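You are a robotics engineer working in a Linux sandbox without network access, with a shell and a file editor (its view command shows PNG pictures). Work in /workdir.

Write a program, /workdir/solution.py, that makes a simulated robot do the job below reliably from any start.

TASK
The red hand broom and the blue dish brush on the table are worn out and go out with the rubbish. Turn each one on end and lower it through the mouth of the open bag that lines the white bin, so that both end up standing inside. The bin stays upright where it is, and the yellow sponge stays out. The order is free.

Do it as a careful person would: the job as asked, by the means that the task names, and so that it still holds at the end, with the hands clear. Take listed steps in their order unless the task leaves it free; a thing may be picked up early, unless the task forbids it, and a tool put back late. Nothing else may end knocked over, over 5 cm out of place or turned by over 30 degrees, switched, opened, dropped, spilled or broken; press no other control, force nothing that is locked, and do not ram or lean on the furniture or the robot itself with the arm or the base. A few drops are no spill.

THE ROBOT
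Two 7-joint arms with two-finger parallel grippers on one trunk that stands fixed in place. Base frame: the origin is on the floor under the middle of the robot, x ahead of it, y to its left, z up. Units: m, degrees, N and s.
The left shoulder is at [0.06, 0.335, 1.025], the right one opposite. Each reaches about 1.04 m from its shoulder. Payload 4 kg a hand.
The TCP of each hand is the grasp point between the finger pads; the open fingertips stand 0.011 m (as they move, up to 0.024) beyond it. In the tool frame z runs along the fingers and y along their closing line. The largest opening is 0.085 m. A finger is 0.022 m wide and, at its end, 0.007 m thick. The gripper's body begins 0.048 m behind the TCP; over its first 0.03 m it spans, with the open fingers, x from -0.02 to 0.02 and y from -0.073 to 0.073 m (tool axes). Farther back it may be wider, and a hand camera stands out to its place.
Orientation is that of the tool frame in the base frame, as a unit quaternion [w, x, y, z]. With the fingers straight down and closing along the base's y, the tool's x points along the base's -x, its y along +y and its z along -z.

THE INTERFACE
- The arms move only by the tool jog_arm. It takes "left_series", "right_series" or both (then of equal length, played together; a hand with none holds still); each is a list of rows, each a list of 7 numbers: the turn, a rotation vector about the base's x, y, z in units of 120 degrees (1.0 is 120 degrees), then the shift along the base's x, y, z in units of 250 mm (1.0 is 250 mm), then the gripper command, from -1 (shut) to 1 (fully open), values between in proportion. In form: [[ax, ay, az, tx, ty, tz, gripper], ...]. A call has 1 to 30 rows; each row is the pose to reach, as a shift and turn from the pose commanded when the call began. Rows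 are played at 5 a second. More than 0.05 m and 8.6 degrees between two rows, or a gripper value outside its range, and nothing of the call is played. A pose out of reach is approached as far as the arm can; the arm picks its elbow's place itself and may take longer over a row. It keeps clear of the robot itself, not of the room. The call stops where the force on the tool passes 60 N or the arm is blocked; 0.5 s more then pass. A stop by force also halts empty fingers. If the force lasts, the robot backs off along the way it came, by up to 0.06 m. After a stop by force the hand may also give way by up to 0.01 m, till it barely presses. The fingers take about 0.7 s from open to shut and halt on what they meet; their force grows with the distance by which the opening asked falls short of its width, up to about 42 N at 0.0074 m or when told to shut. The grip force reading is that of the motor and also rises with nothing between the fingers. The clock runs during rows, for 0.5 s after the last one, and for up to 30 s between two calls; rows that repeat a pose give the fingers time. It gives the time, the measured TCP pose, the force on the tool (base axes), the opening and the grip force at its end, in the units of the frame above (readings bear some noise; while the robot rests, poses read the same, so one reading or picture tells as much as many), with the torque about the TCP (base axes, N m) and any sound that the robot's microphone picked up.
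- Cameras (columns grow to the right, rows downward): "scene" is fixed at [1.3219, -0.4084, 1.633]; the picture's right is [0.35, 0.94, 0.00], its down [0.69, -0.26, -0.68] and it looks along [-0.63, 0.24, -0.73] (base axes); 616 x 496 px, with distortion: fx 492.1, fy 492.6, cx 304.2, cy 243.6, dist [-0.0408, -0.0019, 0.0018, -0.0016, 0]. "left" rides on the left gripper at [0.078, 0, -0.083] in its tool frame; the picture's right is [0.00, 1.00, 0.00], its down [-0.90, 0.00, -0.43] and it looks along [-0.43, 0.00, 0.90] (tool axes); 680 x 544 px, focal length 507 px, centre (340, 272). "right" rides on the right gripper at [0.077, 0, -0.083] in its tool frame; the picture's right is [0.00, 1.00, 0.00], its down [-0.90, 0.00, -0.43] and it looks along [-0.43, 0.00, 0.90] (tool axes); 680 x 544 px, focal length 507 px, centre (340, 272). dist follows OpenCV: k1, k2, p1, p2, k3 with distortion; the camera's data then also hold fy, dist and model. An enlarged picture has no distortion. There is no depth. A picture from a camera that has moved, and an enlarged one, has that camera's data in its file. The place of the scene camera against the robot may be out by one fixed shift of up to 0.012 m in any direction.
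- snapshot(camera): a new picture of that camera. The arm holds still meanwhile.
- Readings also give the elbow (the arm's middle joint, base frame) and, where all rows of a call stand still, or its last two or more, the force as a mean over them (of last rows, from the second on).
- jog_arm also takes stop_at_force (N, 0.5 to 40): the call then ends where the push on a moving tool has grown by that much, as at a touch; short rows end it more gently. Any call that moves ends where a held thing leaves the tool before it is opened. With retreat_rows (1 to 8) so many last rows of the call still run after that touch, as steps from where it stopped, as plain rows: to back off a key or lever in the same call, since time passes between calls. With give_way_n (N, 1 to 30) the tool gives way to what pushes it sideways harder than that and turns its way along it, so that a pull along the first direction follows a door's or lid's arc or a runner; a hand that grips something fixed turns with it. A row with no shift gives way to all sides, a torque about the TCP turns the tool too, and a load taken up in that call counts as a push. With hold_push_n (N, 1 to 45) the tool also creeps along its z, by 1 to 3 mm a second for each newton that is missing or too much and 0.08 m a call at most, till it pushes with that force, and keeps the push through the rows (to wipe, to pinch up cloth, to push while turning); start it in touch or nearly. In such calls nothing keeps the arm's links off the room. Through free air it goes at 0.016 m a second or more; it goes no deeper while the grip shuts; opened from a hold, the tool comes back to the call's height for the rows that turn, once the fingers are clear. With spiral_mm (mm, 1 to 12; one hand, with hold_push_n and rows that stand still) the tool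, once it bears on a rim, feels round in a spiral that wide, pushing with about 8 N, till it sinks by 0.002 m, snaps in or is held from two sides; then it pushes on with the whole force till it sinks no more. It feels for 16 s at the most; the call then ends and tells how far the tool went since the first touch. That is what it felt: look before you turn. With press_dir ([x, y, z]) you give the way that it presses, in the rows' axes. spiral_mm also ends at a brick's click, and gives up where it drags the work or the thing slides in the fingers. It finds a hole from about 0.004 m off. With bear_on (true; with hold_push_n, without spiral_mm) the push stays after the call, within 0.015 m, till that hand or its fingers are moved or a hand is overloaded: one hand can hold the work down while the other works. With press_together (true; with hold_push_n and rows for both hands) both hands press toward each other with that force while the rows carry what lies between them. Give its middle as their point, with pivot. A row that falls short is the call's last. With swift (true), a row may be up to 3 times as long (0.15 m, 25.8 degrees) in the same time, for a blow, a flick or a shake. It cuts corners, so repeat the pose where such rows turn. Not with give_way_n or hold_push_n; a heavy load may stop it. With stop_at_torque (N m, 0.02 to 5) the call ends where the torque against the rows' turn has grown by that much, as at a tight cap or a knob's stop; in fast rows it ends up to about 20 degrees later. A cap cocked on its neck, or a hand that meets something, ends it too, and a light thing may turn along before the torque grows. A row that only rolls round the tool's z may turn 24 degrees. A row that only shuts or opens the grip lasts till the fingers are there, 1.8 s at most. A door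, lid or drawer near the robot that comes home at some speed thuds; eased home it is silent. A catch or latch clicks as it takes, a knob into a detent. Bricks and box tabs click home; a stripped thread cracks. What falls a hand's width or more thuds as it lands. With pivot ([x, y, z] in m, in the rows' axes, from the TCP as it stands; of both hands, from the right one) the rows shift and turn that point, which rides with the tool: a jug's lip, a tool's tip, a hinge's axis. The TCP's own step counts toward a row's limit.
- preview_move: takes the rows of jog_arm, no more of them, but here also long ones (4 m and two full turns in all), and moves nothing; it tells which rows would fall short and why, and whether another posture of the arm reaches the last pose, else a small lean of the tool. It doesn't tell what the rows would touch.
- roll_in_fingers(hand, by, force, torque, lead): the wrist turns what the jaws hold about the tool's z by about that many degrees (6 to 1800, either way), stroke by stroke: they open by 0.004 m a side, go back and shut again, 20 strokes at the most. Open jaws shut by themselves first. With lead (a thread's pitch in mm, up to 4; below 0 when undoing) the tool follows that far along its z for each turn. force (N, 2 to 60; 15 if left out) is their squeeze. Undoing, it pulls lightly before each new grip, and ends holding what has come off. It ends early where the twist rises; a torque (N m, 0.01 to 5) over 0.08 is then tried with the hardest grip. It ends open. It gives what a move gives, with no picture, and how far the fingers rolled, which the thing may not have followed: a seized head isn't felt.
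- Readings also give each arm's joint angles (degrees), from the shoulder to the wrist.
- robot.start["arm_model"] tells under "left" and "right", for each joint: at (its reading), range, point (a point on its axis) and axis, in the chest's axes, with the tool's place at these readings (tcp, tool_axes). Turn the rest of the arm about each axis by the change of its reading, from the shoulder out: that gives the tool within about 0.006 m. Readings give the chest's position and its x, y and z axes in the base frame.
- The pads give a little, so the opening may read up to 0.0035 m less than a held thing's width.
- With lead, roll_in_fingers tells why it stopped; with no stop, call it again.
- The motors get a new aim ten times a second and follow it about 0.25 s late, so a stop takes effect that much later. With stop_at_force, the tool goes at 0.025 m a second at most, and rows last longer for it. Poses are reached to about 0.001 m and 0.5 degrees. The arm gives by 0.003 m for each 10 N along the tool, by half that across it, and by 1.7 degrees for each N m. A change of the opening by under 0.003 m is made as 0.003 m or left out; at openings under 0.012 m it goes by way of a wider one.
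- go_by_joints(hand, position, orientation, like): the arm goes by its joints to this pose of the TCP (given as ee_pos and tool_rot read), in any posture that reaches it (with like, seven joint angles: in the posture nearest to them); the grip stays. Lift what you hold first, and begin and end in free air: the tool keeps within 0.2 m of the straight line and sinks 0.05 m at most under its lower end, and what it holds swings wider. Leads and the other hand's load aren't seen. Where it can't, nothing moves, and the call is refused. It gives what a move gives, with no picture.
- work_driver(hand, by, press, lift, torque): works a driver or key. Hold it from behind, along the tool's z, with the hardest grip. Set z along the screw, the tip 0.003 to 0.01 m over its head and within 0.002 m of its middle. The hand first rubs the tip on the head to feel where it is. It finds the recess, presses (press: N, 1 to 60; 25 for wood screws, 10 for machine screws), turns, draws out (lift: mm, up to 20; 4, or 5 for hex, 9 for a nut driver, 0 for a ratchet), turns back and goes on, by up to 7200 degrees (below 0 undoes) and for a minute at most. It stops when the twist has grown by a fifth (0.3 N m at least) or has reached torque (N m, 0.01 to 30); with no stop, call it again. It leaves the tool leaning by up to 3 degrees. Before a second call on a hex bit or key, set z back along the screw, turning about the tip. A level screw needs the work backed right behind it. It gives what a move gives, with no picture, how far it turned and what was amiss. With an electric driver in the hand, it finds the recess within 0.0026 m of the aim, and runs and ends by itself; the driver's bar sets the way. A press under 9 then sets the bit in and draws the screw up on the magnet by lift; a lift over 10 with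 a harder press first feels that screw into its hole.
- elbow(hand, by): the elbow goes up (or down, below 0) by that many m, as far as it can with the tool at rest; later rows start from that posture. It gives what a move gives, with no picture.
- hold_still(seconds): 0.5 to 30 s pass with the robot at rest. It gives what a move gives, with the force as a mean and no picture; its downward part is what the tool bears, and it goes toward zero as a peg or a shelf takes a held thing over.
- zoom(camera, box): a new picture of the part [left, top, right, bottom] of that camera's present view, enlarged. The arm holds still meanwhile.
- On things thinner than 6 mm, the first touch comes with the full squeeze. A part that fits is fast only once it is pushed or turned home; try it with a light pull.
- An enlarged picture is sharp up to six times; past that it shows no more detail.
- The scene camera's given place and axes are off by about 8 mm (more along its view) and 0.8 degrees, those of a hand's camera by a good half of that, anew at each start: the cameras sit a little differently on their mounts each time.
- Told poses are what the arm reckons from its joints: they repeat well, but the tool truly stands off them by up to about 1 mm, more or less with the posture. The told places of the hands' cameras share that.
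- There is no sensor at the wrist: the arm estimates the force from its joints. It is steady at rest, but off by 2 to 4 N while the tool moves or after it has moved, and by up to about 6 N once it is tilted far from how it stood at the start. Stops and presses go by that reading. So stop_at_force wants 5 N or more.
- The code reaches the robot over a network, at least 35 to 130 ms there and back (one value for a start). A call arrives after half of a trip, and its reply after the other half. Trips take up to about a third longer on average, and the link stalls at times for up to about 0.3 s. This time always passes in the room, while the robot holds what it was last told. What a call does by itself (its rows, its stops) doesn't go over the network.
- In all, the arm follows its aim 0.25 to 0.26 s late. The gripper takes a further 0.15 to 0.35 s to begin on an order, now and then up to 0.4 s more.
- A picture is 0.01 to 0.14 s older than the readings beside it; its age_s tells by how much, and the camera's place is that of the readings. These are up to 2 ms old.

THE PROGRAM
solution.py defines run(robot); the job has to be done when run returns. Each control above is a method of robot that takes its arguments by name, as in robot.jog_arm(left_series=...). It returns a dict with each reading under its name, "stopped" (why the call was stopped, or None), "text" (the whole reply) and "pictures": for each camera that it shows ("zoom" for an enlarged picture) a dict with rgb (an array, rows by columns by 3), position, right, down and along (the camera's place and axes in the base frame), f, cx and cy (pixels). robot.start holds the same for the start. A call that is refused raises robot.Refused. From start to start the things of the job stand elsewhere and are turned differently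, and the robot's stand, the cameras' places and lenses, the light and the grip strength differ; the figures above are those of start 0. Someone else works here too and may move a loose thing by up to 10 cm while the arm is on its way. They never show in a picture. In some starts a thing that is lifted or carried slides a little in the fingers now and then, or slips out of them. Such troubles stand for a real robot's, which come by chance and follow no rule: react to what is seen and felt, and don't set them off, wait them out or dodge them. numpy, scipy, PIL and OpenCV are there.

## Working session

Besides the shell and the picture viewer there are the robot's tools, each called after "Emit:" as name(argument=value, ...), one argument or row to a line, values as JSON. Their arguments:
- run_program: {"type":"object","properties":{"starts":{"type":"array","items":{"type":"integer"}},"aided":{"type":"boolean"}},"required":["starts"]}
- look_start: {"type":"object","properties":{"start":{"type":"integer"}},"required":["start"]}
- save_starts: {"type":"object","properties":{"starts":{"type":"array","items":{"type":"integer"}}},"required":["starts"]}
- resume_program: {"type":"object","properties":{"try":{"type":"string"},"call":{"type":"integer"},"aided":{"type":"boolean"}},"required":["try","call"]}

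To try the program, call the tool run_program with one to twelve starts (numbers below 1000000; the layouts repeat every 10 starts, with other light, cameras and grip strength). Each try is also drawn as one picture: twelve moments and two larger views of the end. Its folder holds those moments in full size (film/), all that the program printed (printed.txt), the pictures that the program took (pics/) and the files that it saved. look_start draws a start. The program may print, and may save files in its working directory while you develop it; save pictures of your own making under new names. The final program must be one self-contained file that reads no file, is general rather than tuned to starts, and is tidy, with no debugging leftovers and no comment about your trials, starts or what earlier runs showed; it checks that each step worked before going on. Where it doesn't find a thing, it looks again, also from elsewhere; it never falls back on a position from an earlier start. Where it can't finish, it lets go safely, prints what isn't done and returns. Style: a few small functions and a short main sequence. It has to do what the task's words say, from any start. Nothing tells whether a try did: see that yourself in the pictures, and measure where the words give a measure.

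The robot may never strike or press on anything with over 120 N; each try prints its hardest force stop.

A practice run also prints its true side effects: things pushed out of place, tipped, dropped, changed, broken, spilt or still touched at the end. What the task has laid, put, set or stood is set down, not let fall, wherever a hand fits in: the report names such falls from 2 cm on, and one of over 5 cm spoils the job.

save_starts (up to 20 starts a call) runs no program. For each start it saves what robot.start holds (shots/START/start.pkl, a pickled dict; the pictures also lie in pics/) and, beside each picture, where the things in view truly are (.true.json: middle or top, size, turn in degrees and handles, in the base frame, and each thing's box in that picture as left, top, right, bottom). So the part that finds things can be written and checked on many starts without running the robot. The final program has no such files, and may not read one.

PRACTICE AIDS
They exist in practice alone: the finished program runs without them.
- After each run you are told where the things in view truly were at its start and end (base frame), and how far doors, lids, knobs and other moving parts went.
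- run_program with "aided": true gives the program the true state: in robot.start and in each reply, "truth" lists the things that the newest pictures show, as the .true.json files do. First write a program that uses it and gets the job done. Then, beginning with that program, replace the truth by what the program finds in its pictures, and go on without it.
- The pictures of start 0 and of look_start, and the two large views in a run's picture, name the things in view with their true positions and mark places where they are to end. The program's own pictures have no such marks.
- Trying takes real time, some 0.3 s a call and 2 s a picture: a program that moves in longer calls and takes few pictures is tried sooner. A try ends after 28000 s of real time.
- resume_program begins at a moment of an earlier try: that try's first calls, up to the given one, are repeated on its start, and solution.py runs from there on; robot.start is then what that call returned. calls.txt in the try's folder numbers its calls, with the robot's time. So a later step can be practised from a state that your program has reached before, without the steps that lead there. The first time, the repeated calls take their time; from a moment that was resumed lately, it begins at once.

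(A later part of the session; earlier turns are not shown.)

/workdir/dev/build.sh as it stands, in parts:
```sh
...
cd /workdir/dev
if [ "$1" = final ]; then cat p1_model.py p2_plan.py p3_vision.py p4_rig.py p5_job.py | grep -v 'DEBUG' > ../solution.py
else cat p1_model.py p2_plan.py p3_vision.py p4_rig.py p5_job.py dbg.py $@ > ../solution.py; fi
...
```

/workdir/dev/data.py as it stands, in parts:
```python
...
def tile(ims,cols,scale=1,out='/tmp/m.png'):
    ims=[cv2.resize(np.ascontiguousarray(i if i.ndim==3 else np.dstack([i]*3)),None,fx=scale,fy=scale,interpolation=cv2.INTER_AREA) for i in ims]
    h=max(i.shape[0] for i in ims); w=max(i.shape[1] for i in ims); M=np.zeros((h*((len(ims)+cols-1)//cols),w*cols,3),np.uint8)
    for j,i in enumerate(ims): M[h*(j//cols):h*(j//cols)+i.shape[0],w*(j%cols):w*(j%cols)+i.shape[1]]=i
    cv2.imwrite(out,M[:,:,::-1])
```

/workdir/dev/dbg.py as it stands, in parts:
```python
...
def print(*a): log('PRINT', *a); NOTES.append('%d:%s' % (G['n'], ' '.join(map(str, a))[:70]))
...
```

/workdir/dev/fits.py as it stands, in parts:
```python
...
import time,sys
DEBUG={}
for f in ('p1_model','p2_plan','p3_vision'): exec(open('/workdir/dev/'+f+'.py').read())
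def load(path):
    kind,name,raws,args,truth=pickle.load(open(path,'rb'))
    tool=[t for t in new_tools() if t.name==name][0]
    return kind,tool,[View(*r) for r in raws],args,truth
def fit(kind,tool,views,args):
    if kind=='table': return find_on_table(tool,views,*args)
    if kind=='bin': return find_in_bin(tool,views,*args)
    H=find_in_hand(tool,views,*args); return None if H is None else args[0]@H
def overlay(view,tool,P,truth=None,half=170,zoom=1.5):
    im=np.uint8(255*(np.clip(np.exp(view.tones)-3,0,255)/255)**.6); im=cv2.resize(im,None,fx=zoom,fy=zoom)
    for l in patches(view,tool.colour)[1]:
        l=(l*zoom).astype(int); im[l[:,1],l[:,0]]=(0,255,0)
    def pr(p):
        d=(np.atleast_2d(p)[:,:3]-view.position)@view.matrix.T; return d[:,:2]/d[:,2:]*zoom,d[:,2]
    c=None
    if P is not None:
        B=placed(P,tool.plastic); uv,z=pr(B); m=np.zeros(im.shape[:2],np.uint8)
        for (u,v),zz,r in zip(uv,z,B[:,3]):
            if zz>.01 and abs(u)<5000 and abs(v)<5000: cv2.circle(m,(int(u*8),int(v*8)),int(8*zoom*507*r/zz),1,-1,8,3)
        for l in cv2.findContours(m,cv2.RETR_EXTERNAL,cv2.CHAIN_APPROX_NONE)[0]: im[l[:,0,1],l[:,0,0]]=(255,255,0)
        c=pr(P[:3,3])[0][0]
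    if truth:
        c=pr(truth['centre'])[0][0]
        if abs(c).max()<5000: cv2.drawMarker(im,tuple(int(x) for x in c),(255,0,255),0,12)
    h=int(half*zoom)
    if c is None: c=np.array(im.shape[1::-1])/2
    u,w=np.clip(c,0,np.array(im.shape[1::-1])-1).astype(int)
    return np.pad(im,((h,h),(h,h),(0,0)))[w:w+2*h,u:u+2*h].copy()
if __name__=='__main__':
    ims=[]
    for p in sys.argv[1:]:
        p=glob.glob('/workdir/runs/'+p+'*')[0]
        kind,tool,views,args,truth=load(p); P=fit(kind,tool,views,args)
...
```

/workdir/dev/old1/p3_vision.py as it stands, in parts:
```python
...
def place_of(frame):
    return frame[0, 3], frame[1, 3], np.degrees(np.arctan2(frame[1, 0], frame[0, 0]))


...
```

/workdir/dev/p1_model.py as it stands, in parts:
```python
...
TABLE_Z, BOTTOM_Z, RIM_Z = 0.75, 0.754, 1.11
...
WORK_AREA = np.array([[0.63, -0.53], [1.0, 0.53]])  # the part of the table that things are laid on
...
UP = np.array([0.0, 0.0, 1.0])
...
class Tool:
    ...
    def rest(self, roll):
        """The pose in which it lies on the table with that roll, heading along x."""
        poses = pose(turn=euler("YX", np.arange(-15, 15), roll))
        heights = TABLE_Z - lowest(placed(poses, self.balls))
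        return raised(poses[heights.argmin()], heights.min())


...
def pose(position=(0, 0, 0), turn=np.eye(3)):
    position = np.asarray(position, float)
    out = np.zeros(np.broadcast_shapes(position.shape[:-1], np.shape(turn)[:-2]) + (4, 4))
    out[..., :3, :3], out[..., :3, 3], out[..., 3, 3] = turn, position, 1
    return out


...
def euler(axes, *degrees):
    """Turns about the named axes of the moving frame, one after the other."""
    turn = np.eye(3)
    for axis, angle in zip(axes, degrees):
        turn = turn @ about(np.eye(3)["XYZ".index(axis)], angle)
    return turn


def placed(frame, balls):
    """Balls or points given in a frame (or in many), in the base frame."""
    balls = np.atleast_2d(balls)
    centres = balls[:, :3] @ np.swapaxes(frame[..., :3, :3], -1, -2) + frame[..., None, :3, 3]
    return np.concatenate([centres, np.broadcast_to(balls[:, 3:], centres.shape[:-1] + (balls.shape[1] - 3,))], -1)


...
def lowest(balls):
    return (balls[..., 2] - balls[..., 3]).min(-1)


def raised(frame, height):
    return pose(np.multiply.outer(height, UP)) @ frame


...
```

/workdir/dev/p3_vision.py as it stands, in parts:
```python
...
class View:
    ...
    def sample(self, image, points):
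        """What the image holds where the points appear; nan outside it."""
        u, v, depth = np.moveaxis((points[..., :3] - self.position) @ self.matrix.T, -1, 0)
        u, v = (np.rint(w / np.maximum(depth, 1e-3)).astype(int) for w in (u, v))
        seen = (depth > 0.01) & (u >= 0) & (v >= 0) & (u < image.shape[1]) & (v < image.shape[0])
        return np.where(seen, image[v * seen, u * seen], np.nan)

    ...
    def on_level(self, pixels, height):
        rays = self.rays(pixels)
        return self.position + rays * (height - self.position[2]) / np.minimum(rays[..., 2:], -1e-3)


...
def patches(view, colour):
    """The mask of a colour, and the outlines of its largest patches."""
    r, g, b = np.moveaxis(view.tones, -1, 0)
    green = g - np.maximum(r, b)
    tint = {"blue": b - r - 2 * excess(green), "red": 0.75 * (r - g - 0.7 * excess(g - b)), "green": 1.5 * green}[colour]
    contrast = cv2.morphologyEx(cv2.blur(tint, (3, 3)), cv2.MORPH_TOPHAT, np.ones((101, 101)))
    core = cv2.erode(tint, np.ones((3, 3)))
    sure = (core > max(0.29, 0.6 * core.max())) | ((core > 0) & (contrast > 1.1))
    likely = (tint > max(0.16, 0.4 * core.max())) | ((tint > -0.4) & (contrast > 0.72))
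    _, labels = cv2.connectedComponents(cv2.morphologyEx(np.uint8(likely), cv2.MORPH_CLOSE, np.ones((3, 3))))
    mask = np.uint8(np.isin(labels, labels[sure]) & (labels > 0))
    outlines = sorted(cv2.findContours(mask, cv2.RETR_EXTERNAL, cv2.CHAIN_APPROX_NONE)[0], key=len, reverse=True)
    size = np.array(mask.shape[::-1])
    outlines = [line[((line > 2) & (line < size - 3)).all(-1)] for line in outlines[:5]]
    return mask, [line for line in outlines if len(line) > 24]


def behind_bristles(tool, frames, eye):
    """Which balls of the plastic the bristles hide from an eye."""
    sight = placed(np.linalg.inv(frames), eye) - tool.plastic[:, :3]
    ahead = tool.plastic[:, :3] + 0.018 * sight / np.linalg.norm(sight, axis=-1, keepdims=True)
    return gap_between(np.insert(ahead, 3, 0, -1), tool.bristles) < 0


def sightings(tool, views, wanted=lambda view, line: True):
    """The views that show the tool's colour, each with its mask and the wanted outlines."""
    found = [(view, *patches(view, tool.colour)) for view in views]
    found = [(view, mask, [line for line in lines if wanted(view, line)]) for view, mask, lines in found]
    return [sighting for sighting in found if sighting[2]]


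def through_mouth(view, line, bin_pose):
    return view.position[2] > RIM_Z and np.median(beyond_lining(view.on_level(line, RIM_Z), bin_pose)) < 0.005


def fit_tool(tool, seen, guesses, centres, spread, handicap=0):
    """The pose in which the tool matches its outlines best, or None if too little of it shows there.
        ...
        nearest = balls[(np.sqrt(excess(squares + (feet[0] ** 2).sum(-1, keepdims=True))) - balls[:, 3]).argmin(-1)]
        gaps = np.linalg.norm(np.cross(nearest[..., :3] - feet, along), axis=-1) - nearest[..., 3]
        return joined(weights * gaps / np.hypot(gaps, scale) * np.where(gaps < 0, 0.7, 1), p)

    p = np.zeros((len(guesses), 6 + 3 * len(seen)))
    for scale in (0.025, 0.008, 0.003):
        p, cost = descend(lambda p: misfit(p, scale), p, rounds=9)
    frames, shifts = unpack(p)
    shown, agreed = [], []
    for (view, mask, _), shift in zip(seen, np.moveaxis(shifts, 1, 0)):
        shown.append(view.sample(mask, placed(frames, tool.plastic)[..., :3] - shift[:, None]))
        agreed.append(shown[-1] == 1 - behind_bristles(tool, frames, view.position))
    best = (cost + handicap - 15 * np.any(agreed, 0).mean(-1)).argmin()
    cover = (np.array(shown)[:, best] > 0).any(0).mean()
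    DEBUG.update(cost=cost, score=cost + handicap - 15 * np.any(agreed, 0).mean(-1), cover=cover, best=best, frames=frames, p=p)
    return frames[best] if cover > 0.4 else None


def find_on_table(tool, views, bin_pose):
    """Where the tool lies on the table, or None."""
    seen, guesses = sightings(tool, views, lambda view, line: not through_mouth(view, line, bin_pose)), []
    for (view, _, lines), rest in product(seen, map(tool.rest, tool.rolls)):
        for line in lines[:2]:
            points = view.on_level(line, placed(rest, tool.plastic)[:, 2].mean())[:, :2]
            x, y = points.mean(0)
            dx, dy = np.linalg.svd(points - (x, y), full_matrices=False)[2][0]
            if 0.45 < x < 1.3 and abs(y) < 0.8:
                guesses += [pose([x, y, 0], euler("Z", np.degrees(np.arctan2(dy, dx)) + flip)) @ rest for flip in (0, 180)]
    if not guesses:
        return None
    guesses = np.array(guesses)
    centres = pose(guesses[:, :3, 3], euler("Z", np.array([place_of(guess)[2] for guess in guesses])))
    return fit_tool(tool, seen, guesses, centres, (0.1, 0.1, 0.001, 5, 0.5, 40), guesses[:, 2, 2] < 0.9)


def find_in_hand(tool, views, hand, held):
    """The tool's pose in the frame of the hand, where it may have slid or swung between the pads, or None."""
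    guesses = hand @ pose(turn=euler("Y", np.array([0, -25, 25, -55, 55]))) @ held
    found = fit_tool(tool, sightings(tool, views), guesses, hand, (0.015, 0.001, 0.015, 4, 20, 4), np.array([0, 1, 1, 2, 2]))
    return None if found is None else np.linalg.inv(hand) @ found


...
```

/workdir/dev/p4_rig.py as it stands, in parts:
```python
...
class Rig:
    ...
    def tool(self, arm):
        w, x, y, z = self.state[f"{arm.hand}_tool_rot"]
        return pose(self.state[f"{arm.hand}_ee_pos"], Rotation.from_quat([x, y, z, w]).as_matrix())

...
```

View /tmp/m.png

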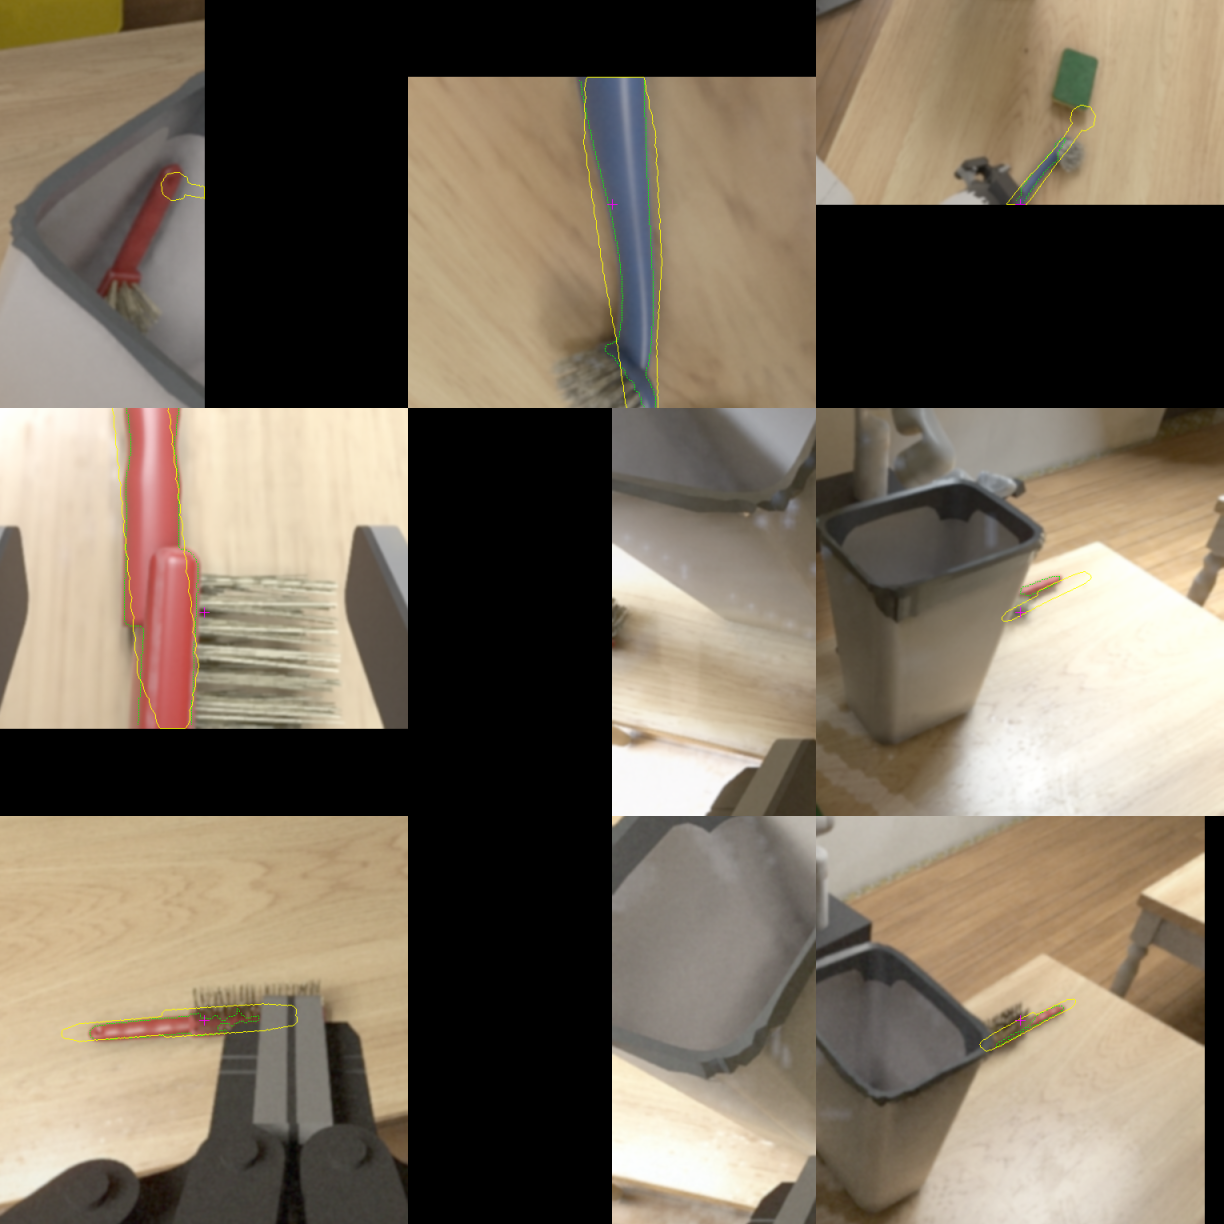

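```bash
cd /workdir/dev; python3 - <<'E'
s=open('p3_vision.py').read()
a=s.index('def find_on_table'); b=s.index('def find_in_hand')
s=s[:a]+'''def laid_along(rest, tool, points):
    """Poses of a resting tool along a patch on the table, with either of its ends at either end of the patch."""
    middle = points.mean(0)
    dx, dy = np.linalg.svd(points - middle, full_matrices=False)[2][0, :2]
    span = (points - middle) @ (dx, dy, 0)
    ends = placed(rest, tool.plastic)[:, 0]
    return [pose(middle * [1, 1, 0], euler("Z", np.degrees(np.arctan2(way * dy, way * dx))))
            @ pose([end(way * span * 0.95) - end(ends), 0, 0]) @ rest for way, end in product((1, -1), (min, max))]


def find_on_table(tool, views, bin_pose):
    """Where the tool lies on the table, or None; where it was last seen counts as the likeliest place."""
    seen, guesses = sightings(tool, views, lambda view, line: not through_mouth(view, line, bin_pose)), []
    for (view, _, lines), rest in product(seen, map(tool.rest, tool.rolls)):
        for line in lines[:2]:
            points = view.on_level(line, placed(rest, tool.plastic)[:, 2].mean())
            if 0.45 < points[:, 0].mean() < 1.3 and abs(points[:, 1].mean()) < 0.8:
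                guesses += laid_along(rest, tool, points)
    if not guesses:
        return None
    guesses = np.array(guesses + [tool.pose] * (tool.pose is not None))
    centres = pose(guesses[:, :3, 3], euler("Z", np.array([place_of(guess)[2] for guess in guesses])))
    handicap = 1.0 * (guesses[:, 2, 2] < 0.9)
    handicap[-1] -= 3 * (tool.pose is not None)
    return fit_tool(tool, seen, guesses, centres, (0.03, 0.1, 0.001, 5, 0.5, 40), handicap)


'''+s[b:]
open('p3_vision.py','w').write(s)
E
export OMP_NUM_THREADS=1 OPENBLAS_NUM_THREADS=1; time python3 t_all.py '02[38]_*' table rolled;  python3 t_all.py '02[38]_*' table up
```

```text
023_s9/31 hand err [18  7  0] h [16  8 -5] tilt  90/ 90 at [0.63 0.24 0.77] cost  6 cov 0.94 marg  3.1
028_s4/26 hand err [122  28  13] h [118  41  -7] tilt 177/ 90 at [0.73 0.36 0.77] cost 20 cov 0.59 marg  0.2
028_s4/32 hand err [58 39  1] h [58 34  0] tilt 177/177 at [0.78 0.34 0.78] cost 22 cov 0.64 marg  0.6
028_s4/41 dish err [27 75  2] h [30 73  1] tilt 149/142 at [ 0.84 -0.46  0.76] cost  7 cov 0.61 marg  1.2
028_s5/33 hand NONE cov 0.35 [0.637, 0.49, 0.78] 177
028_s6/30 hand err [-26 103  13] h [  3 -69  -7] tilt 177/ 90 at [0.66 0.35 0.77] cost  7 cov 0.49 marg  1.5
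028_s6/31 hand err [-27 104  13] h [  0 -69  -7] tilt 177/ 90 at [0.66 0.35 0.77] cost  6 cov 0.51 marg  1.7
86 rms [15.292 15.016  2.857] median 4.968745713255131 cover pct [0.489 0.536 0.614] t 0.5
023_s0/02 hand err [ 5  7 -1] h [  3   4 -24] tilt  15/  0 at [0.68 0.07 0.79] cost 30 cov 0.88 marg  4.5
023_s0/08 hand err [ 6  7 -1] h [  4   4 -24] tilt  15/  0 at [0.68 0.07 0.79] cost 30 cov 0.86 marg  4.1
023_s0/09 hand err [ 3  7 -1] h [  2   3 -24] tilt  15/  0 at [0.68 0.07 0.79] cost 31 cov 0.89 marg  1.6
023_s1/02 hand err [11  5 -1] h [  8   4 -24] tilt  15/  0 at [0.72 0.4  0.79] cost  7 cov 0.95 marg  8.9
023_s1/09 hand err [12  6 -1] h [  8   4 -24] tilt  15/  0 at [0.72 0.4  0.79] cost  7 cov 0.95 marg  8.6
023_s1/10 hand err [ 9  3 -1] h [  5   2 -24] tilt  15/  0 at [0.72 0.4  0.79] cost  5 cov 0.78 marg  6.0
023_s13/02 hand err [13 -3 -1] h [ 13   4 -24] tilt  15/  0 at [0.74 0.44 0.79] cost 16 cov 1.00 marg  4.4
023_s13/09 hand err [14 -4 -1] h [ 14   4 -24] tilt  15/  0 at [0.74 0.44 0.79] cost 16 cov 1.00 marg  4.7
023_s13/12 hand err [ 7  0 -1] h [  7   7 -24] tilt  15/  0 at [0.74 0.44 0.79] cost 16 cov 0.98 marg  3.4
023_s13/21 hand err [11 -1 -1] h [ 11   6 -24] tilt  15/  0 at [0.74 0.44 0.79] cost 17 cov 1.00 marg  4.3
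023_s13/30 hand err [ 8 -1 -1] h [  8   7 -24] tilt  15/  0 at [0.74 0.44 0.79] cost 16 cov 0.98 marg  4.4
023_s13/39 hand err [11 -2 -1] h [ 12   5 -24] tilt  15/  0 at [0.74 0.44 0.79] cost 16 cov 1.00 marg  3.5
023_s13/48 hand err [13 -3 -1] h [ 13   4 -24] tilt  15/  0 at [0.74 0.44 0.79] cost 16 cov 1.00 marg  4.8
023_s13/57 hand err [15  1 -1] h [ 16   8 -24] tilt  15/  0 at [0.74 0.44 0.79] cost 17 cov 1.00 marg  2.1
023_s13/66 hand err [13 -5 -1] h [ 13   1 -24] tilt  15/  0 at [0.74 0.44 0.79] cost 19 cov 1.00 marg  0.8
023_s13/67 hand err [ 8 -5 -1] h [  5  -3 -24] tilt  15/  0 at [0.74 0.44 0.79] cost 10 cov 1.00 marg  6.4
023_s2/02 hand err [-1 -2 -1] h [  7  -1 -24] tilt  15/  0 at [0.67 0.43 0.79] cost 12 cov 1.00 marg  3.9
023_s2/05 hand err [-2 -4 -1] h [  6  -2 -24] tilt  15/  0 at [0.67 0.43 0.79] cost 12 cov 1.00 marg  3.8
023_s2/15 hand err [-1 -2 -1] h [  7   0 -24] tilt  15/  0 at [0.67 0.43 0.79] cost 12 cov 1.00 marg  3.8
023_s2/16 hand err [ 1  1 -1] h [  2   5 -24] tilt  15/  0 at [0.67 0.43 0.79] cost 10 cov 0.90 marg  4.4
023_s2/19 hand err [ 1  2 -1] h [ -3   2 -24] tilt  15/  0 at [0.66 0.43 0.79] cost 12 cov 0.94 marg  2.9
023_s2/20 hand err [-23  -2  -1] h [152   3 -24] tilt  15/  0 at [0.66 0.43 0.79] cost 16 cov 1.00 marg  0.0
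023_s4/02 hand err [-2  1 -1] h [  9   3 -24] tilt  15/  0 at [0.69 0.46 0.79] cost  3 cov 1.00 marg 11.6
023_s4/08 hand err [-2  1 -1] h [  9   2 -24] tilt  15/  0 at [0.69 0.46 0.79] cost 16 cov 1.00 marg 13.2
023_s4/09 hand err [-4  4 -1] h [  0   1 -24] tilt  15/  0 at [0.69 0.46 0.79] cost 20 cov 0.77 marg  6.2
023_s4/12 hand err [ 6  6 -1] h [  3   3 -24] tilt  15/  0 at [0.63 0.46 0.79] cost 12 cov 0.92 marg  4.3
023_s4/13 hand err [ 5  5 -1] h [  2   3 -24] tilt  15/  0 at [0.63 0.46 0.79] cost 22 cov 0.84 marg  4.4
023_s5/02 hand err [ 3 -9 -1] h [ 14  -5 -24] tilt  15/  0 at [0.76 0.55 0.79] cost 14 cov 0.92 marg  2.6
023_s5/10 hand err [ 3 -8 -1] h [ 13  -4 -24] tilt  15/  0 at [0.76 0.55 0.79] cost 10 cov 0.91 marg  4.2
023_s5/16 hand err [  2 -11  -1] h [ 13  -7 -24] tilt  15/  0 at [0.76 0.55 0.79] cost 10 cov 0.98 marg  5.0
023_s5/17 hand err [ 1 -4 -1] h [  3   0 -24] tilt  15/  0 at [0.76 0.55 0.79] cost  9 cov 0.90 marg  2.9
023_s6/02 hand err [-6  3 -1] h [ -85 -152  -24] tilt  15/  0 at [0.67 0.6  0.79] cost 20 cov 0.93 marg  3.3
023_s6/09 hand err [-6  4 -1] h [ -85 -151  -24] tilt  15/  0 at [0.67 0.6  0.79] cost 20 cov 0.93 marg  4.4
023_s6/12 hand err [-8  3 -1] h [ -86 -152  -24] tilt  15/  0 at [0.67 0.6  0.79] cost 19 cov 0.90 marg  3.9
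023_s6/21 hand err [-7  4 -1] h [ -85 -151  -24] tilt  15/  0 at [0.67 0.6  0.79] cost 19 cov 0.90 marg  3.4
023_s6/30 hand err [ 0 14 -1] h [ -79 -141  -24] tilt  15/  0 at [0.67 0.6  0.79] cost 20 cov 0.93 marg  4.4
023_s6/39 hand err [-6  3 -1] h [ -84 -152  -24] tilt  15/  0 at [0.67 0.6  0.79] cost 19 cov 0.91 marg  3.3
023_s6/48 hand err [-7  2 -1] h [ -86 -153  -24] tilt  15/  0 at [0.67 0.6  0.79] cost 19 cov 0.90 marg  4.0
023_s6/57 hand err [-7  2 -1] h [ -86 -153  -24] tilt  15/  0 at [0.67 0.6  0.79] cost 19 cov 0.90 marg  3.3
023_s6/66 hand err [-7  1 -1] h [ -86 -154  -24] tilt  15/  0 at [0.67 0.6  0.79] cost 19 cov 0.90 marg  3.2
023_s6/67 hand err [ 3  5 -1] h [  4   9 -24] tilt  15/  0 at [0.67 0.6  0.79] cost 17 cov 0.88 marg  0.2
023_s6/70 hand err [-4  5 -1] h [ -6   9 -24] tilt  15/  0 at [0.66 0.52 0.79] cost  7 cov 0.98 marg  5.3
023_s6/71 hand err [ 3 -9 -1] h [  2  -5 -24] tilt  15/  0 at [0.66 0.52 0.79] cost  7 cov 0.98 marg  5.1
023_s7/02 hand err [ 1  1 -1] h [  -4 -173  -24] tilt  15/  0 at [0.89 0.31 0.79] cost 18 cov 0.98 marg  4.7
023_s7/12 hand err [ 7 -5 -1] h [ 21  -3 -24] tilt  15/  0 at [0.89 0.31 0.79] cost 16 cov 1.00 marg  1.8
023_s7/13 hand err [-3 -7 -1] h [  -4 -181  -24] tilt  15/  0 at [0.89 0.31 0.79] cost 11 cov 0.72 marg  0.8
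023_s7/16 hand err [-56  56  -1] h [-53  64 -24] tilt  15/  0 at [0.66 0.31 0.79] cost  6 cov 0.61 marg  4.3
023_s7/17 hand err [-7 10 -1] h [-12  12 -24] tilt  15/  0 at [0.66 0.31 0.79] cost  3 cov 0.86 marg  7.4
023_s7/18 hand err [-7  9 -1] h [-11  11 -24] tilt  15/  0 at [0.66 0.31 0.79] cost  3 cov 0.86 marg  7.2
023_s8/02 hand err [ 6  1 -1] h [  5   7 -24] tilt  15/  0 at [0.73 0.38 0.79] cost 11 cov 1.00 marg 11.0
023_s8/05 hand err [ 7  1 -1] h [  6   7 -24] tilt  15/  0 at [0.73 0.38 0.79] cost 11 cov 1.00 marg 10.7
023_s8/14 hand err [ 6  1 -1] h [  5   7 -24] tilt  15/  0 at [0.73 0.38 0.79] cost 11 cov 1.00 marg 11.1
023_s8/21 hand err [ 6  1 -1] h [  5   7 -24] tilt  15/  0 at [0.73 0.38 0.79] cost 11 cov 1.00 marg 11.2
023_s8/25 hand err [ 6  1 -1] h [  5   7 -24] tilt  15/  0 at [0.73 0.38 0.79] cost 11 cov 1.00 marg 11.1
023_s8/26 hand err [ 4 -3 -1] h [  2   1 -24] tilt  15/  0 at [0.73 0.38 0.79] cost 13 cov 1.00 marg  5.8
023_s9/02 hand err [ 0  5 -1] h [  9   5 -24] tilt  15/  0 at [0.77 0.19 0.79] cost 19 cov 1.00 marg  5.0
023_s9/06 hand err [ 0  4 -1] h [  8   5 -24] tilt  15/  0 at [0.77 0.19 0.79] cost 19 cov 1.00 marg  4.1
023_s9/10 hand err [ 2  6 -1] h [ 10   6 -24] tilt  15/  0 at [0.77 0.19 0.79] cost 18 cov 1.00 marg  5.1
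023_s9/15 hand err [ 0  7 -1] h [  9   7 -24] tilt  15/  0 at [0.77 0.19 0.79] cost 19 cov 1.00 marg  4.1
023_s9/22 hand err [-2 10 -1] h [  7  11 -24] tilt  15/  0 at [0.77 0.19 0.79] cost 19 cov 1.00 marg  4.2
023_s9/25 hand err [ 0  4 -1] h [  9   4 -24] tilt  15/  0 at [0.77 0.19 0.79] cost 19 cov 1.00 marg  4.9
023_s9/26 hand err [ 4 -6 -1] h [  5 -10 -24] tilt  15/  0 at [0.77 0.19 0.79] cost  8 cov 0.97 marg 14.1
028_s1/02 hand err [11  6 -1] h [  8   4 -24] tilt  15/  0 at [0.72 0.4  0.79] cost  7 cov 0.95 marg  9.3
028_s1/07 hand err [11  6 -1] h [  8   4 -24] tilt  15/  0 at [0.72 0.4  0.79] cost  7 cov 0.95 marg  9.0
028_s1/17 hand err [11  6 -1] h [  7   4 -24] tilt  15/  0 at [0.72 0.4  0.79] cost  4 cov 0.95 marg  9.7
028_s1/27 hand err [11  6 -1] h [  8   4 -24] tilt  15/  0 at [0.72 0.4  0.79] cost  7 cov 0.95 marg  8.6
028_s1/41 hand err [11  6 -1] h [  8   4 -24] tilt  15/  0 at [0.72 0.4  0.79] cost  8 cov 0.95 marg  8.4
028_s1/42 hand err [ 8  3 -1] h [  5   1 -24] tilt  15/  0 at [0.72 0.4  0.79] cost  6 cov 0.76 marg  6.0
028_s13/02 hand err [12 -3 -1] h [ 12   5 -24] tilt  15/  0 at [0.74 0.44 0.79] cost 16 cov 1.00 marg  4.0
028_s13/05 hand err [15 -4 -1] h [ 16   3 -24] tilt  15/  0 at [0.74 0.44 0.79] cost 16 cov 1.00 marg  5.2
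028_s13/09 hand err [17 -3 -1] h [ 17   4 -24] tilt  15/  0 at [0.74 0.44 0.79] cost 16 cov 1.00 marg  4.8
028_s13/14 hand err [12 -3 -1] h [ 12   5 -24] tilt  15/  0 at [0.74 0.44 0.79] cost 16 cov 1.00 marg  4.8
028_s13/17 hand err [12 -3 -1] h [ 12   5 -24] tilt  15/  0 at [0.74 0.44 0.79] cost 16 cov 1.00 marg  4.5
028_s13/19 hand err [12 -3 -1] h [ 12   5 -24] tilt  15/  0 at [0.74 0.44 0.79] cost 16 cov 1.00 marg  5.1
028_s13/20 hand err [ 6 -2 -1] h [  2  -1 -24] tilt  15/  0 at [0.74 0.44 0.79] cost 10 cov 1.00 marg  7.4
028_s2/02 hand err [-1 -4 -1] h [  6  -2 -24] tilt  15/  0 at [0.67 0.43 0.79] cost 12 cov 1.00 marg  3.9
028_s2/12 hand err [-2 -3 -1] h [  6  -1 -24] tilt  15/  0 at [0.67 0.43 0.79] cost 12 cov 1.00 marg  4.1
028_s2/23 hand err [ 0 -4 -1] h [  7  -2 -24] tilt  15/  0 at [0.67 0.43 0.79] cost 11 cov 1.00 marg  4.2
028_s2/24 hand err [ 1 -1 -1] h [  2   3 -24] tilt  15/  0 at [0.67 0.43 0.79] cost  9 cov 0.90 marg  4.8
028_s2/28 hand err [-27  28  -1] h [-29  32 -24] tilt  15/  0 at [0.66 0.43 0.79] cost  6 cov 1.00 marg  7.4
028_s2/29 hand err [-31  32  -1] h [-32  36 -24] tilt  15/  0 at [0.66 0.43 0.79] cost  8 cov 0.95 marg  4.9
028_s4/02 hand err [-2  2 -1] h [  8   3 -24] tilt  15/  0 at [0.69 0.46 0.79] cost 17 cov 1.00 marg 12.0
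028_s4/05 hand err [-1  2 -1] h [  9   4 -24] tilt  15/  0 at [0.69 0.46 0.79] cost  4 cov 1.00 marg 11.3
028_s4/10 hand err [-1  2 -1] h [ 10   3 -24] tilt  15/  0 at [0.69 0.46 0.79] cost 16 cov 1.00 marg 13.2
028_s4/13 hand err [-1  3 -1] h [  9   4 -24] tilt  15/  0 at [0.69 0.46 0.79] cost 16 cov 1.00 marg 12.8
028_s4/16 hand err [-2  2 -1] h [  8   3 -24] tilt  15/  0 at [0.69 0.46 0.79] cost 16 cov 1.00 marg 12.6
028_s4/17 hand err [-3  4 -1] h [  0   1 -24] tilt  15/  0 at [0.69 0.46 0.79] cost 20 cov 0.83 marg  7.5
028_s4/21 hand err [ 4  3 -1] h [  0   1 -24] tilt  15/  0 at [0.69 0.47 0.79] cost 21 cov 0.92 marg  3.6
028_s4/22 hand err [ 8  4 -1] h [  4   2 -24] tilt  15/  0 at [0.69 0.47 0.79] cost 22 cov 0.80 marg  4.3
028_s5/02 hand err [ 2 -8 -1] h [ 12  -4 -24] tilt  15/  0 at [0.76 0.55 0.79] cost 10 cov 0.93 marg  4.1
028_s5/10 hand err [  2 -10  -1] h [ 13  -6 -24] tilt  15/  0 at [0.76 0.55 0.79] cost 10 cov 0.97 marg  4.8
028_s5/15 hand err [  3 -10  -1] h [ 14  -6 -24] tilt  15/  0 at [0.76 0.55 0.79] cost 13 cov 0.97 marg  3.8
028_s5/20 hand err [ 2 -7 -1] h [ 13  -3 -24] tilt  15/  0 at [0.76 0.55 0.79] cost 10 cov 0.94 marg  3.8
028_s5/24 hand err [ 2 -6 -1] h [ 13  -2 -24] tilt  15/  0 at [0.76 0.55 0.79] cost 10 cov 0.98 marg  4.6
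028_s5/26 hand err [  3 -11  -1] h [ 13  -7 -24] tilt  15/  0 at [0.76 0.55 0.79] cost 13 cov 0.89 marg  2.7
028_s5/27 hand err [ 1 -1 -1] h [  3   3 -24] tilt  15/  0 at [0.76 0.55 0.79] cost  8 cov 0.92 marg  3.7
028_s6/02 hand err [-8  2 -1] h [ -87 -153  -24] tilt  15/  0 at [0.67 0.6  0.79] cost 19 cov 0.91 marg  2.9
028_s6/05 hand err [-8  2 -1] h [ -86 -153  -24] tilt  15/  0 at [0.67 0.6  0.79] cost 19 cov 0.91 marg  2.9
028_s6/10 hand err [-8  2 -1] h [ -87 -153  -24] tilt  15/  0 at [0.67 0.6  0.79] cost 19 cov 0.90 marg  3.0
028_s6/15 hand err [-7  2 -1] h [ -86 -153  -24] tilt  15/  0 at [0.67 0.6  0.79] cost 19 cov 0.90 marg  4.2
028_s6/16 hand err [ 1  6 -1] h [ -81 -148  -24] tilt  15/  0 at [0.67 0.6  0.79] cost 17 cov 0.93 marg  0.7
028_s6/20 hand err [-5  8 -1] h [ -7  13 -24] tilt  15/  0 at [0.69 0.51 0.79] cost  7 cov 1.00 marg  5.5
028_s6/21 hand err [  5 -12  -1] h [  4  -8 -24] tilt  15/  0 at [0.69 0.51 0.79] cost  8 cov 1.00 marg  6.1
028_s6/22 hand err [ 4 -9 -1] h [  3  -4 -24] tilt  15/  0 at [0.69 0.51 0.79] cost  7 cov 1.00 marg  5.4
170 rms [28.469 48.064 18.553] median 24.345540579219097 cover pct [0.614 0.864 0.932] t 0.4
real	0m29.470s
user	0m44.690s
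sys	0m4.674s
```

```bash
cd /workdir/dev; python3 - <<'E'
s=open('p1_model.py').read()
s=s.replace('''        poses = pose(turn=euler("YX", np.arange(-15, 15), roll))
        heights = TABLE_Z - lowest(placed(poses, self.balls))
        return raised(poses[heights.argmin()], heights.min())
''','''        poses = pose(turn=euler("YX", np.arange(-15, 15), roll))
        poses = pose(np.outer(TABLE_Z - lowest(placed(poses, self.balls)), UP)) @ poses
        return poses[placed(poses, self.balls)[..., 2].mean(-1).argmin()]
''')
open('p1_model.py','w').write(s)
E
cat > t_all.py <<'E'
from fits import *
from multiprocessing import Pool
pat=sys.argv[1]; kind0=sys.argv[2]; only=sys.argv[3:]
def one(p,last):
    kind,name,raws,args,t=pickle.load(open(p,'rb'))
    if not t or len(raws)>3: return
    if 'rolled' in only and not(t['tilt']>20 and .755<t['centre'][2]<.8): return
    if 'up' in only and t['tilt']>20: return
    if 'dish' in only and name[0]!='d' or 'hand' in only and name[0]!='h': return
    kind,tool,views,args,t=load(p); t0=time.time(); near=min(v.position[2] for v in views)<1.25
    if near: tool.pose=last.get(name)
    P=last[name]=fit(kind,tool,views,args); name=p[14:-4].replace('start','s').replace('fit_','').replace('_'+kind0,'')+' '+tool.name[:4]+' *'[int(near)]
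    if P is None: return None,name+' NONE cov %.2f %s %s'%(DEBUG.get('cover',-1),t['centre'],t['tilt']),0,0
    e=1000*(P[:3,3]-t['centre']); b=DEBUG['best']; other=[c for c,F in zip(DEBUG['score'],DEBUG['frames']) if F[:3,0]@P[:3,0]<.8] or [99]
    h=1000*(placed(P,(-.065,0,-.006) if tool.name[0]=='d' else (-.086,0,.024))[0]-t['handles'][0])
    return h,name+' h %s tilt %3.0f/%3.0f at %s cost %2.0f cov %.2f marg %4.1f'%(h.round().astype(int),np.degrees(np.arccos(P[2,2])),t['tilt'],np.round(t['centre'],2),DEBUG['cost'][b],DEBUG['cover'],min(other)-DEBUG['score'][b]),DEBUG['cover'],time.time()-t0
def whole(d):
    last={}; return [one(p,last) for p in sorted(glob.glob(d+'/fit_*_%s.pkl'%kind0))]
if __name__=='__main__':
    R=[r for rs in Pool(2).map(whole,sorted(glob.glob('/workdir/runs/'+pat)),1) for r in rs if r]
    bad=[s for h,s,c,_ in R if h is None or np.abs(h).max()>14 or 'v' in only]; print('\n'.join(bad[:14]))
    E=np.array([r[0] for r in R if r[0] is not None]); print(len(bad),'of',len(R),'rms',np.sqrt((E**2).mean(0)),'median %.1f'%np.median(np.linalg.norm(E,axis=1)),'cover pct',np.percentile([r[2] for r in R if r[0] is not None],[0,5,20]),'t %.1f'%np.mean([r[3] for r in R]))
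E
export OMP_NUM_THREADS=1 OPENBLAS_NUM_THREADS=1; python3 t_all.py '02[38]_*' table rolled;  python3 t_all.py '02[38]_*' table up
```

```text
028_s4/26 hand  h [118  41  -7] tilt 177/ 90 at [0.73 0.36 0.77] cost 20 cov 0.59 marg  0.2
028_s4/32 hand  h [58 34  0] tilt 177/177 at [0.78 0.34 0.78] cost 22 cov 0.64 marg  0.6
028_s4/33 hand* h [42 23  0] tilt 177/177 at [0.78 0.34 0.78] cost 24 cov 0.67 marg  4.0
028_s5/33 hand* NONE cov 0.38 [0.637, 0.49, 0.78] 177
028_s5/45 hand* h [-8 16  0] tilt 177/177 at [0.72 0.39 0.78] cost  6 cov 0.53 marg  9.8
028_s6/30 hand* h [  3 -69  -7] tilt 177/ 90 at [0.66 0.35 0.77] cost  7 cov 0.49 marg  0.9
028_s6/31 hand* h [  0 -69  -7] tilt 177/ 90 at [0.66 0.35 0.77] cost  6 cov 0.52 marg  3.0
028_s6/35 hand* h [ -79 -111    0] tilt 177/177 at [0.66 0.4  0.78] cost 14 cov 0.70 marg  0.8
8 of 86 rms [17.726 17.756  2.509] median 5.0 cover pct [0.489 0.534 0.623] t 0.5

0 of 170 rms [3.968 3.558 0.628] median 4.7 cover pct [0.523 1.    1.   ] t 0.5
```

```bash
cd /workdir/dev; sed -i 's/def overlay(view,tool,P,truth=None,half=170,zoom=1.5)/def overlay(view,tool,P,truth=None,half=130,zoom=1.5)/' fits.py; python3 fits.py 028_start4/fit_26 028_start4/fit_32 028_start6/fit_35 >/dev/null
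```

```text
(no output)
```

View /tmp/m.png

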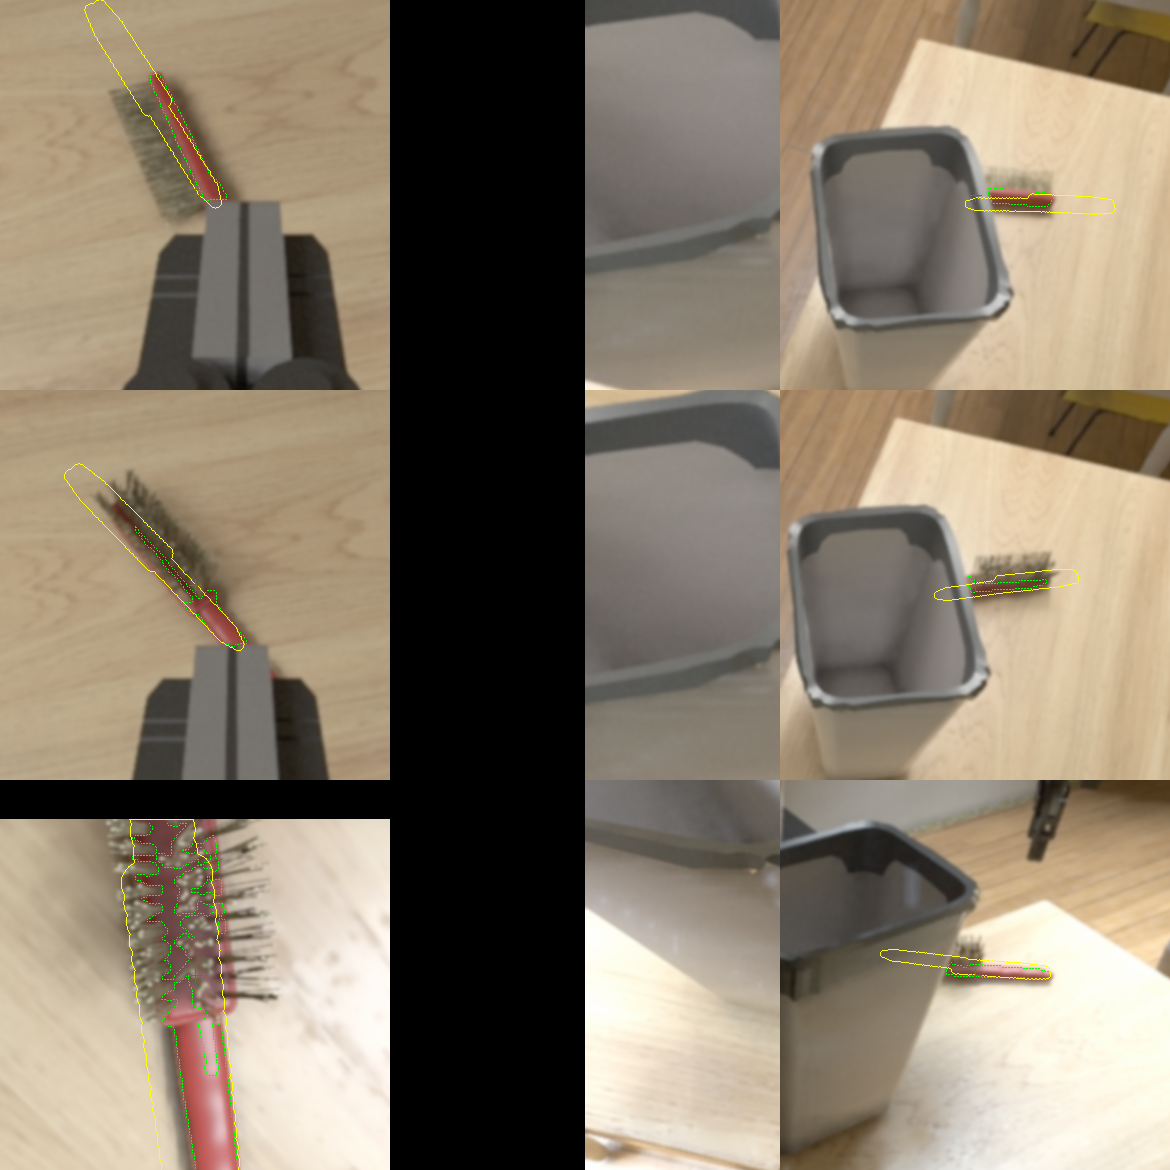

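```bash
cd /workdir/dev; python3 - <<'E'
s=open('p3_vision.py').read()
s=s.replace('''def behind_bristles(''','''def bare_table(view):
    """The mask of what has the table's own tone."""
    spots = np.array(list(product(*np.linspace(*WORK_AREA, 30).T, [TABLE_Z])))
    bare = True
    for tone, tolerance in ((view.tones[..., 1], 0.3), (view.tones[..., 0] - view.tones[..., 2], 0.13)):
        samples = view.sample(tone, spots)
        bare = bare & (np.abs(tone - np.median(np.append(samples[np.isfinite(samples)], 0))) < tolerance)
    return cv2.erode(np.uint8(bare), np.ones((5, 5)))


def behind_bristles(''')
s=s.replace('''    shown, agreed = [], []
''','''    shown, agreed, astray = [], [], []
''').replace('''        agreed.append(shown[-1] == 1 - behind_bristles(tool, frames, view.position))
    best = (cost + handicap - 15 * np.any(agreed, 0).mean(-1)).argmin()
''','''        agreed.append(shown[-1] == 1 - behind_bristles(tool, frames, view.position))
        astray.append(view.sample(bare_table(view), placed(frames, tool.balls)[..., :3] - shift[:, None]) > 0)
    score = cost + handicap - 15 * np.any(agreed, 0).mean(-1) + 30 * np.any(astray, 0).mean(-1)
    best = score.argmin()
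''').replace("score=cost + handicap - 15 * np.any(agreed, 0).mean(-1)","score=score, astray=np.any(astray, 0).mean(-1)[best]")
open('p3_vision.py','w').write(s)
E
export OMP_NUM_THREADS=1 OPENBLAS_NUM_THREADS=1; python3 t_all.py '02[38]_*' table rolled;  python3 t_all.py '02[38]_*' table up
cat > v_bare.py <<'E'
from fits import *
ims=[]
for p in ('028_start4/fit_26','028_start6/fit_35','023_start0/fit_02','028_start13/fit_24'):
    kind,tool,views,args,t=load(glob.glob('/workdir/runs/'+p+'*')[0])
    for v in (views[0],views[2]):
        im=np.uint8(np.clip(np.exp(v.tones)-3,0,255)); im[bare_table(v)>0,2]=255; ims.append(im)
tile(ims,4,.45)
E
python3 v_bare.py
```

```text
028_s4/26 hand  h [176  54  -7] tilt 177/ 90 at [0.73 0.36 0.77] cost 20 cov 0.53 marg  0.9
028_s4/27 hand* h [182  56  -7] tilt 177/ 90 at [0.73 0.36 0.77] cost 23 cov 0.61 marg  2.0
028_s5/33 hand* NONE cov 0.38 [0.637, 0.49, 0.78] 177
028_s6/30 hand* NONE cov 0.33 [0.659, 0.347, 0.768] 90
028_s6/31 hand* NONE cov 0.31 [0.659, 0.347, 0.768] 90
028_s6/35 hand* h [-105 -167   52] tilt   0/177 at [0.66 0.4  0.78] cost 10 cov 0.61 marg  3.3
028_s6/36 hand* h [ -99 -161   52] tilt   0/177 at [0.66 0.4  0.78] cost  8 cov 0.64 marg  0.5
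028_s6/37 hand* h [-53 -81  52] tilt   1/177 at [0.66 0.4  0.78] cost  8 cov 0.68 marg  1.6
8 of 86 rms [32.76  28.502 10.174] median 4.8 cover pct [0.511 0.545 0.614] t 0.5

0 of 170 rms [3.908 3.544 0.628] median 4.6 cover pct [0.523 1.    1.   ] t 0.5
```

View /tmp/m.png

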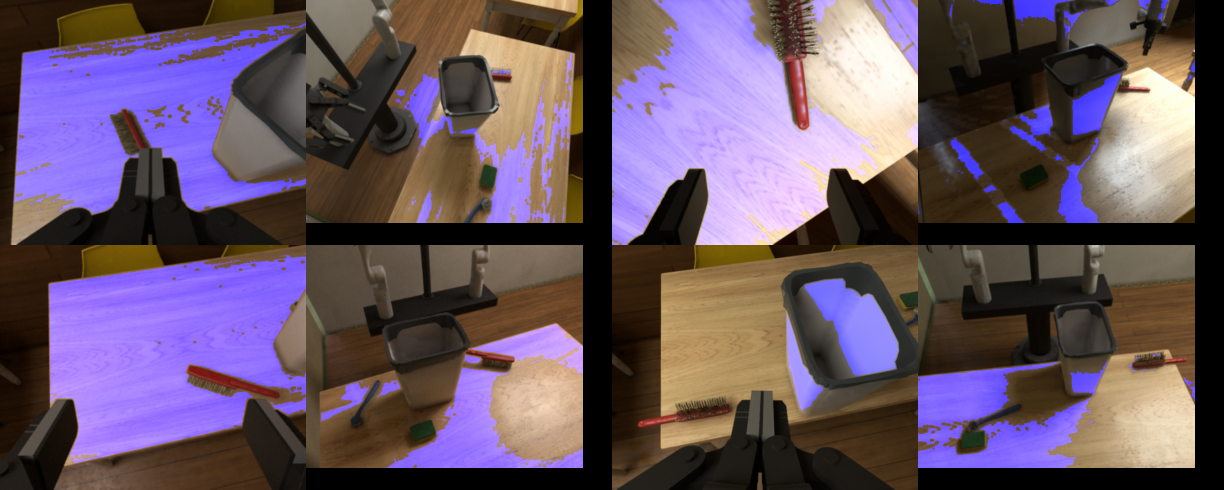

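```bash
cd /workdir/dev; python3 - <<'E'
s=open('p3_vision.py').read()
a=s.index('def bare_table'); b=s.index('def behind_bristles'); s=s[:a]+s[b:]
s=s.replace('''    shown, agreed, astray = [], [], []
''','''    shown, agreed = [], []
''').replace('''        astray.append(view.sample(bare_table(view), placed(frames, tool.balls)[..., :3] - shift[:, None]) > 0)
''','').replace(" + 30 * np.any(astray, 0).mean(-1)","").replace(", astray=np.any(astray, 0).mean(-1)[best]","")
s=s.replace("cover > 0.4","cover > 0.3")
s=s.replace('''cv2.morphologyEx(np.uint8(likely), cv2.MORPH_CLOSE, np.ones((3, 3))))''','''cv2.morphologyEx(np.uint8(likely), cv2.MORPH_CLOSE, np.ones((KS, KS))))''')
s=s.replace("handicap[-1] -= 3 *","handicap[-1] -= HC *")
open('p3_vision.py','w').write(s)
E
sed -i 's/^DEBUG={}/import os\nDEBUG={}; KS=int(os.environ.get("KS",3)); HC=float(os.environ.get("HC",3))/' fits.py
export OMP_NUM_THREADS=1 OPENBLAS_NUM_THREADS=1; for k in 7 13; do KS=$k python3 t_all.py '02[38]_*' table rolled;  KS=$k python3 t_all.py '02[38]_*' table up; done
```

```text
028_s13/24 hand  h [ -1 -21  52] tilt   1/177 at [0.68 0.57 0.78] cost 10 cov 0.94 marg  5.0
028_s4/26 hand  h [118  41  -7] tilt 177/ 90 at [0.73 0.36 0.77] cost 20 cov 0.59 marg  0.2
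028_s6/30 hand* h [  3 -69  -7] tilt 177/ 90 at [0.66 0.35 0.77] cost  7 cov 0.49 marg  0.5
028_s6/31 hand* h [  0 -69  -7] tilt 177/ 90 at [0.66 0.35 0.77] cost  6 cov 0.55 marg  2.8
028_s6/35 hand* h [64 54 52] tilt   1/177 at [0.66 0.4  0.78] cost 11 cov 0.64 marg  0.1
5 of 86 rms [14.907 13.566  8.303] median 4.6 cover pct [0.364 0.548 0.625] t 0.5

0 of 170 rms [4.075 3.537 0.63 ] median 4.7 cover pct [0.534 1.    1.   ] t 0.5
028_s13/24 hand  h [ -1 -25  52] tilt   1/177 at [0.68 0.57 0.78] cost 11 cov 0.94 marg  3.7
028_s4/26 hand  h [118  41  -7] tilt 177/ 90 at [0.73 0.36 0.77] cost 20 cov 0.59 marg  0.2
028_s4/32 hand  h [58 34  0] tilt 177/177 at [0.78 0.34 0.78] cost 21 cov 0.64 marg  1.4
028_s4/33 hand* h [42 23  0] tilt 177/177 at [0.78 0.34 0.78] cost 24 cov 0.67 marg  4.1
4 of 86 rms [15.316  7.819  6.036] median 4.2 cover pct [0.455 0.58  0.659] t 0.5

0 of 170 rms [4.057 3.512 0.629] median 4.6 cover pct [0.568 1.    1.   ] t 0.4
```

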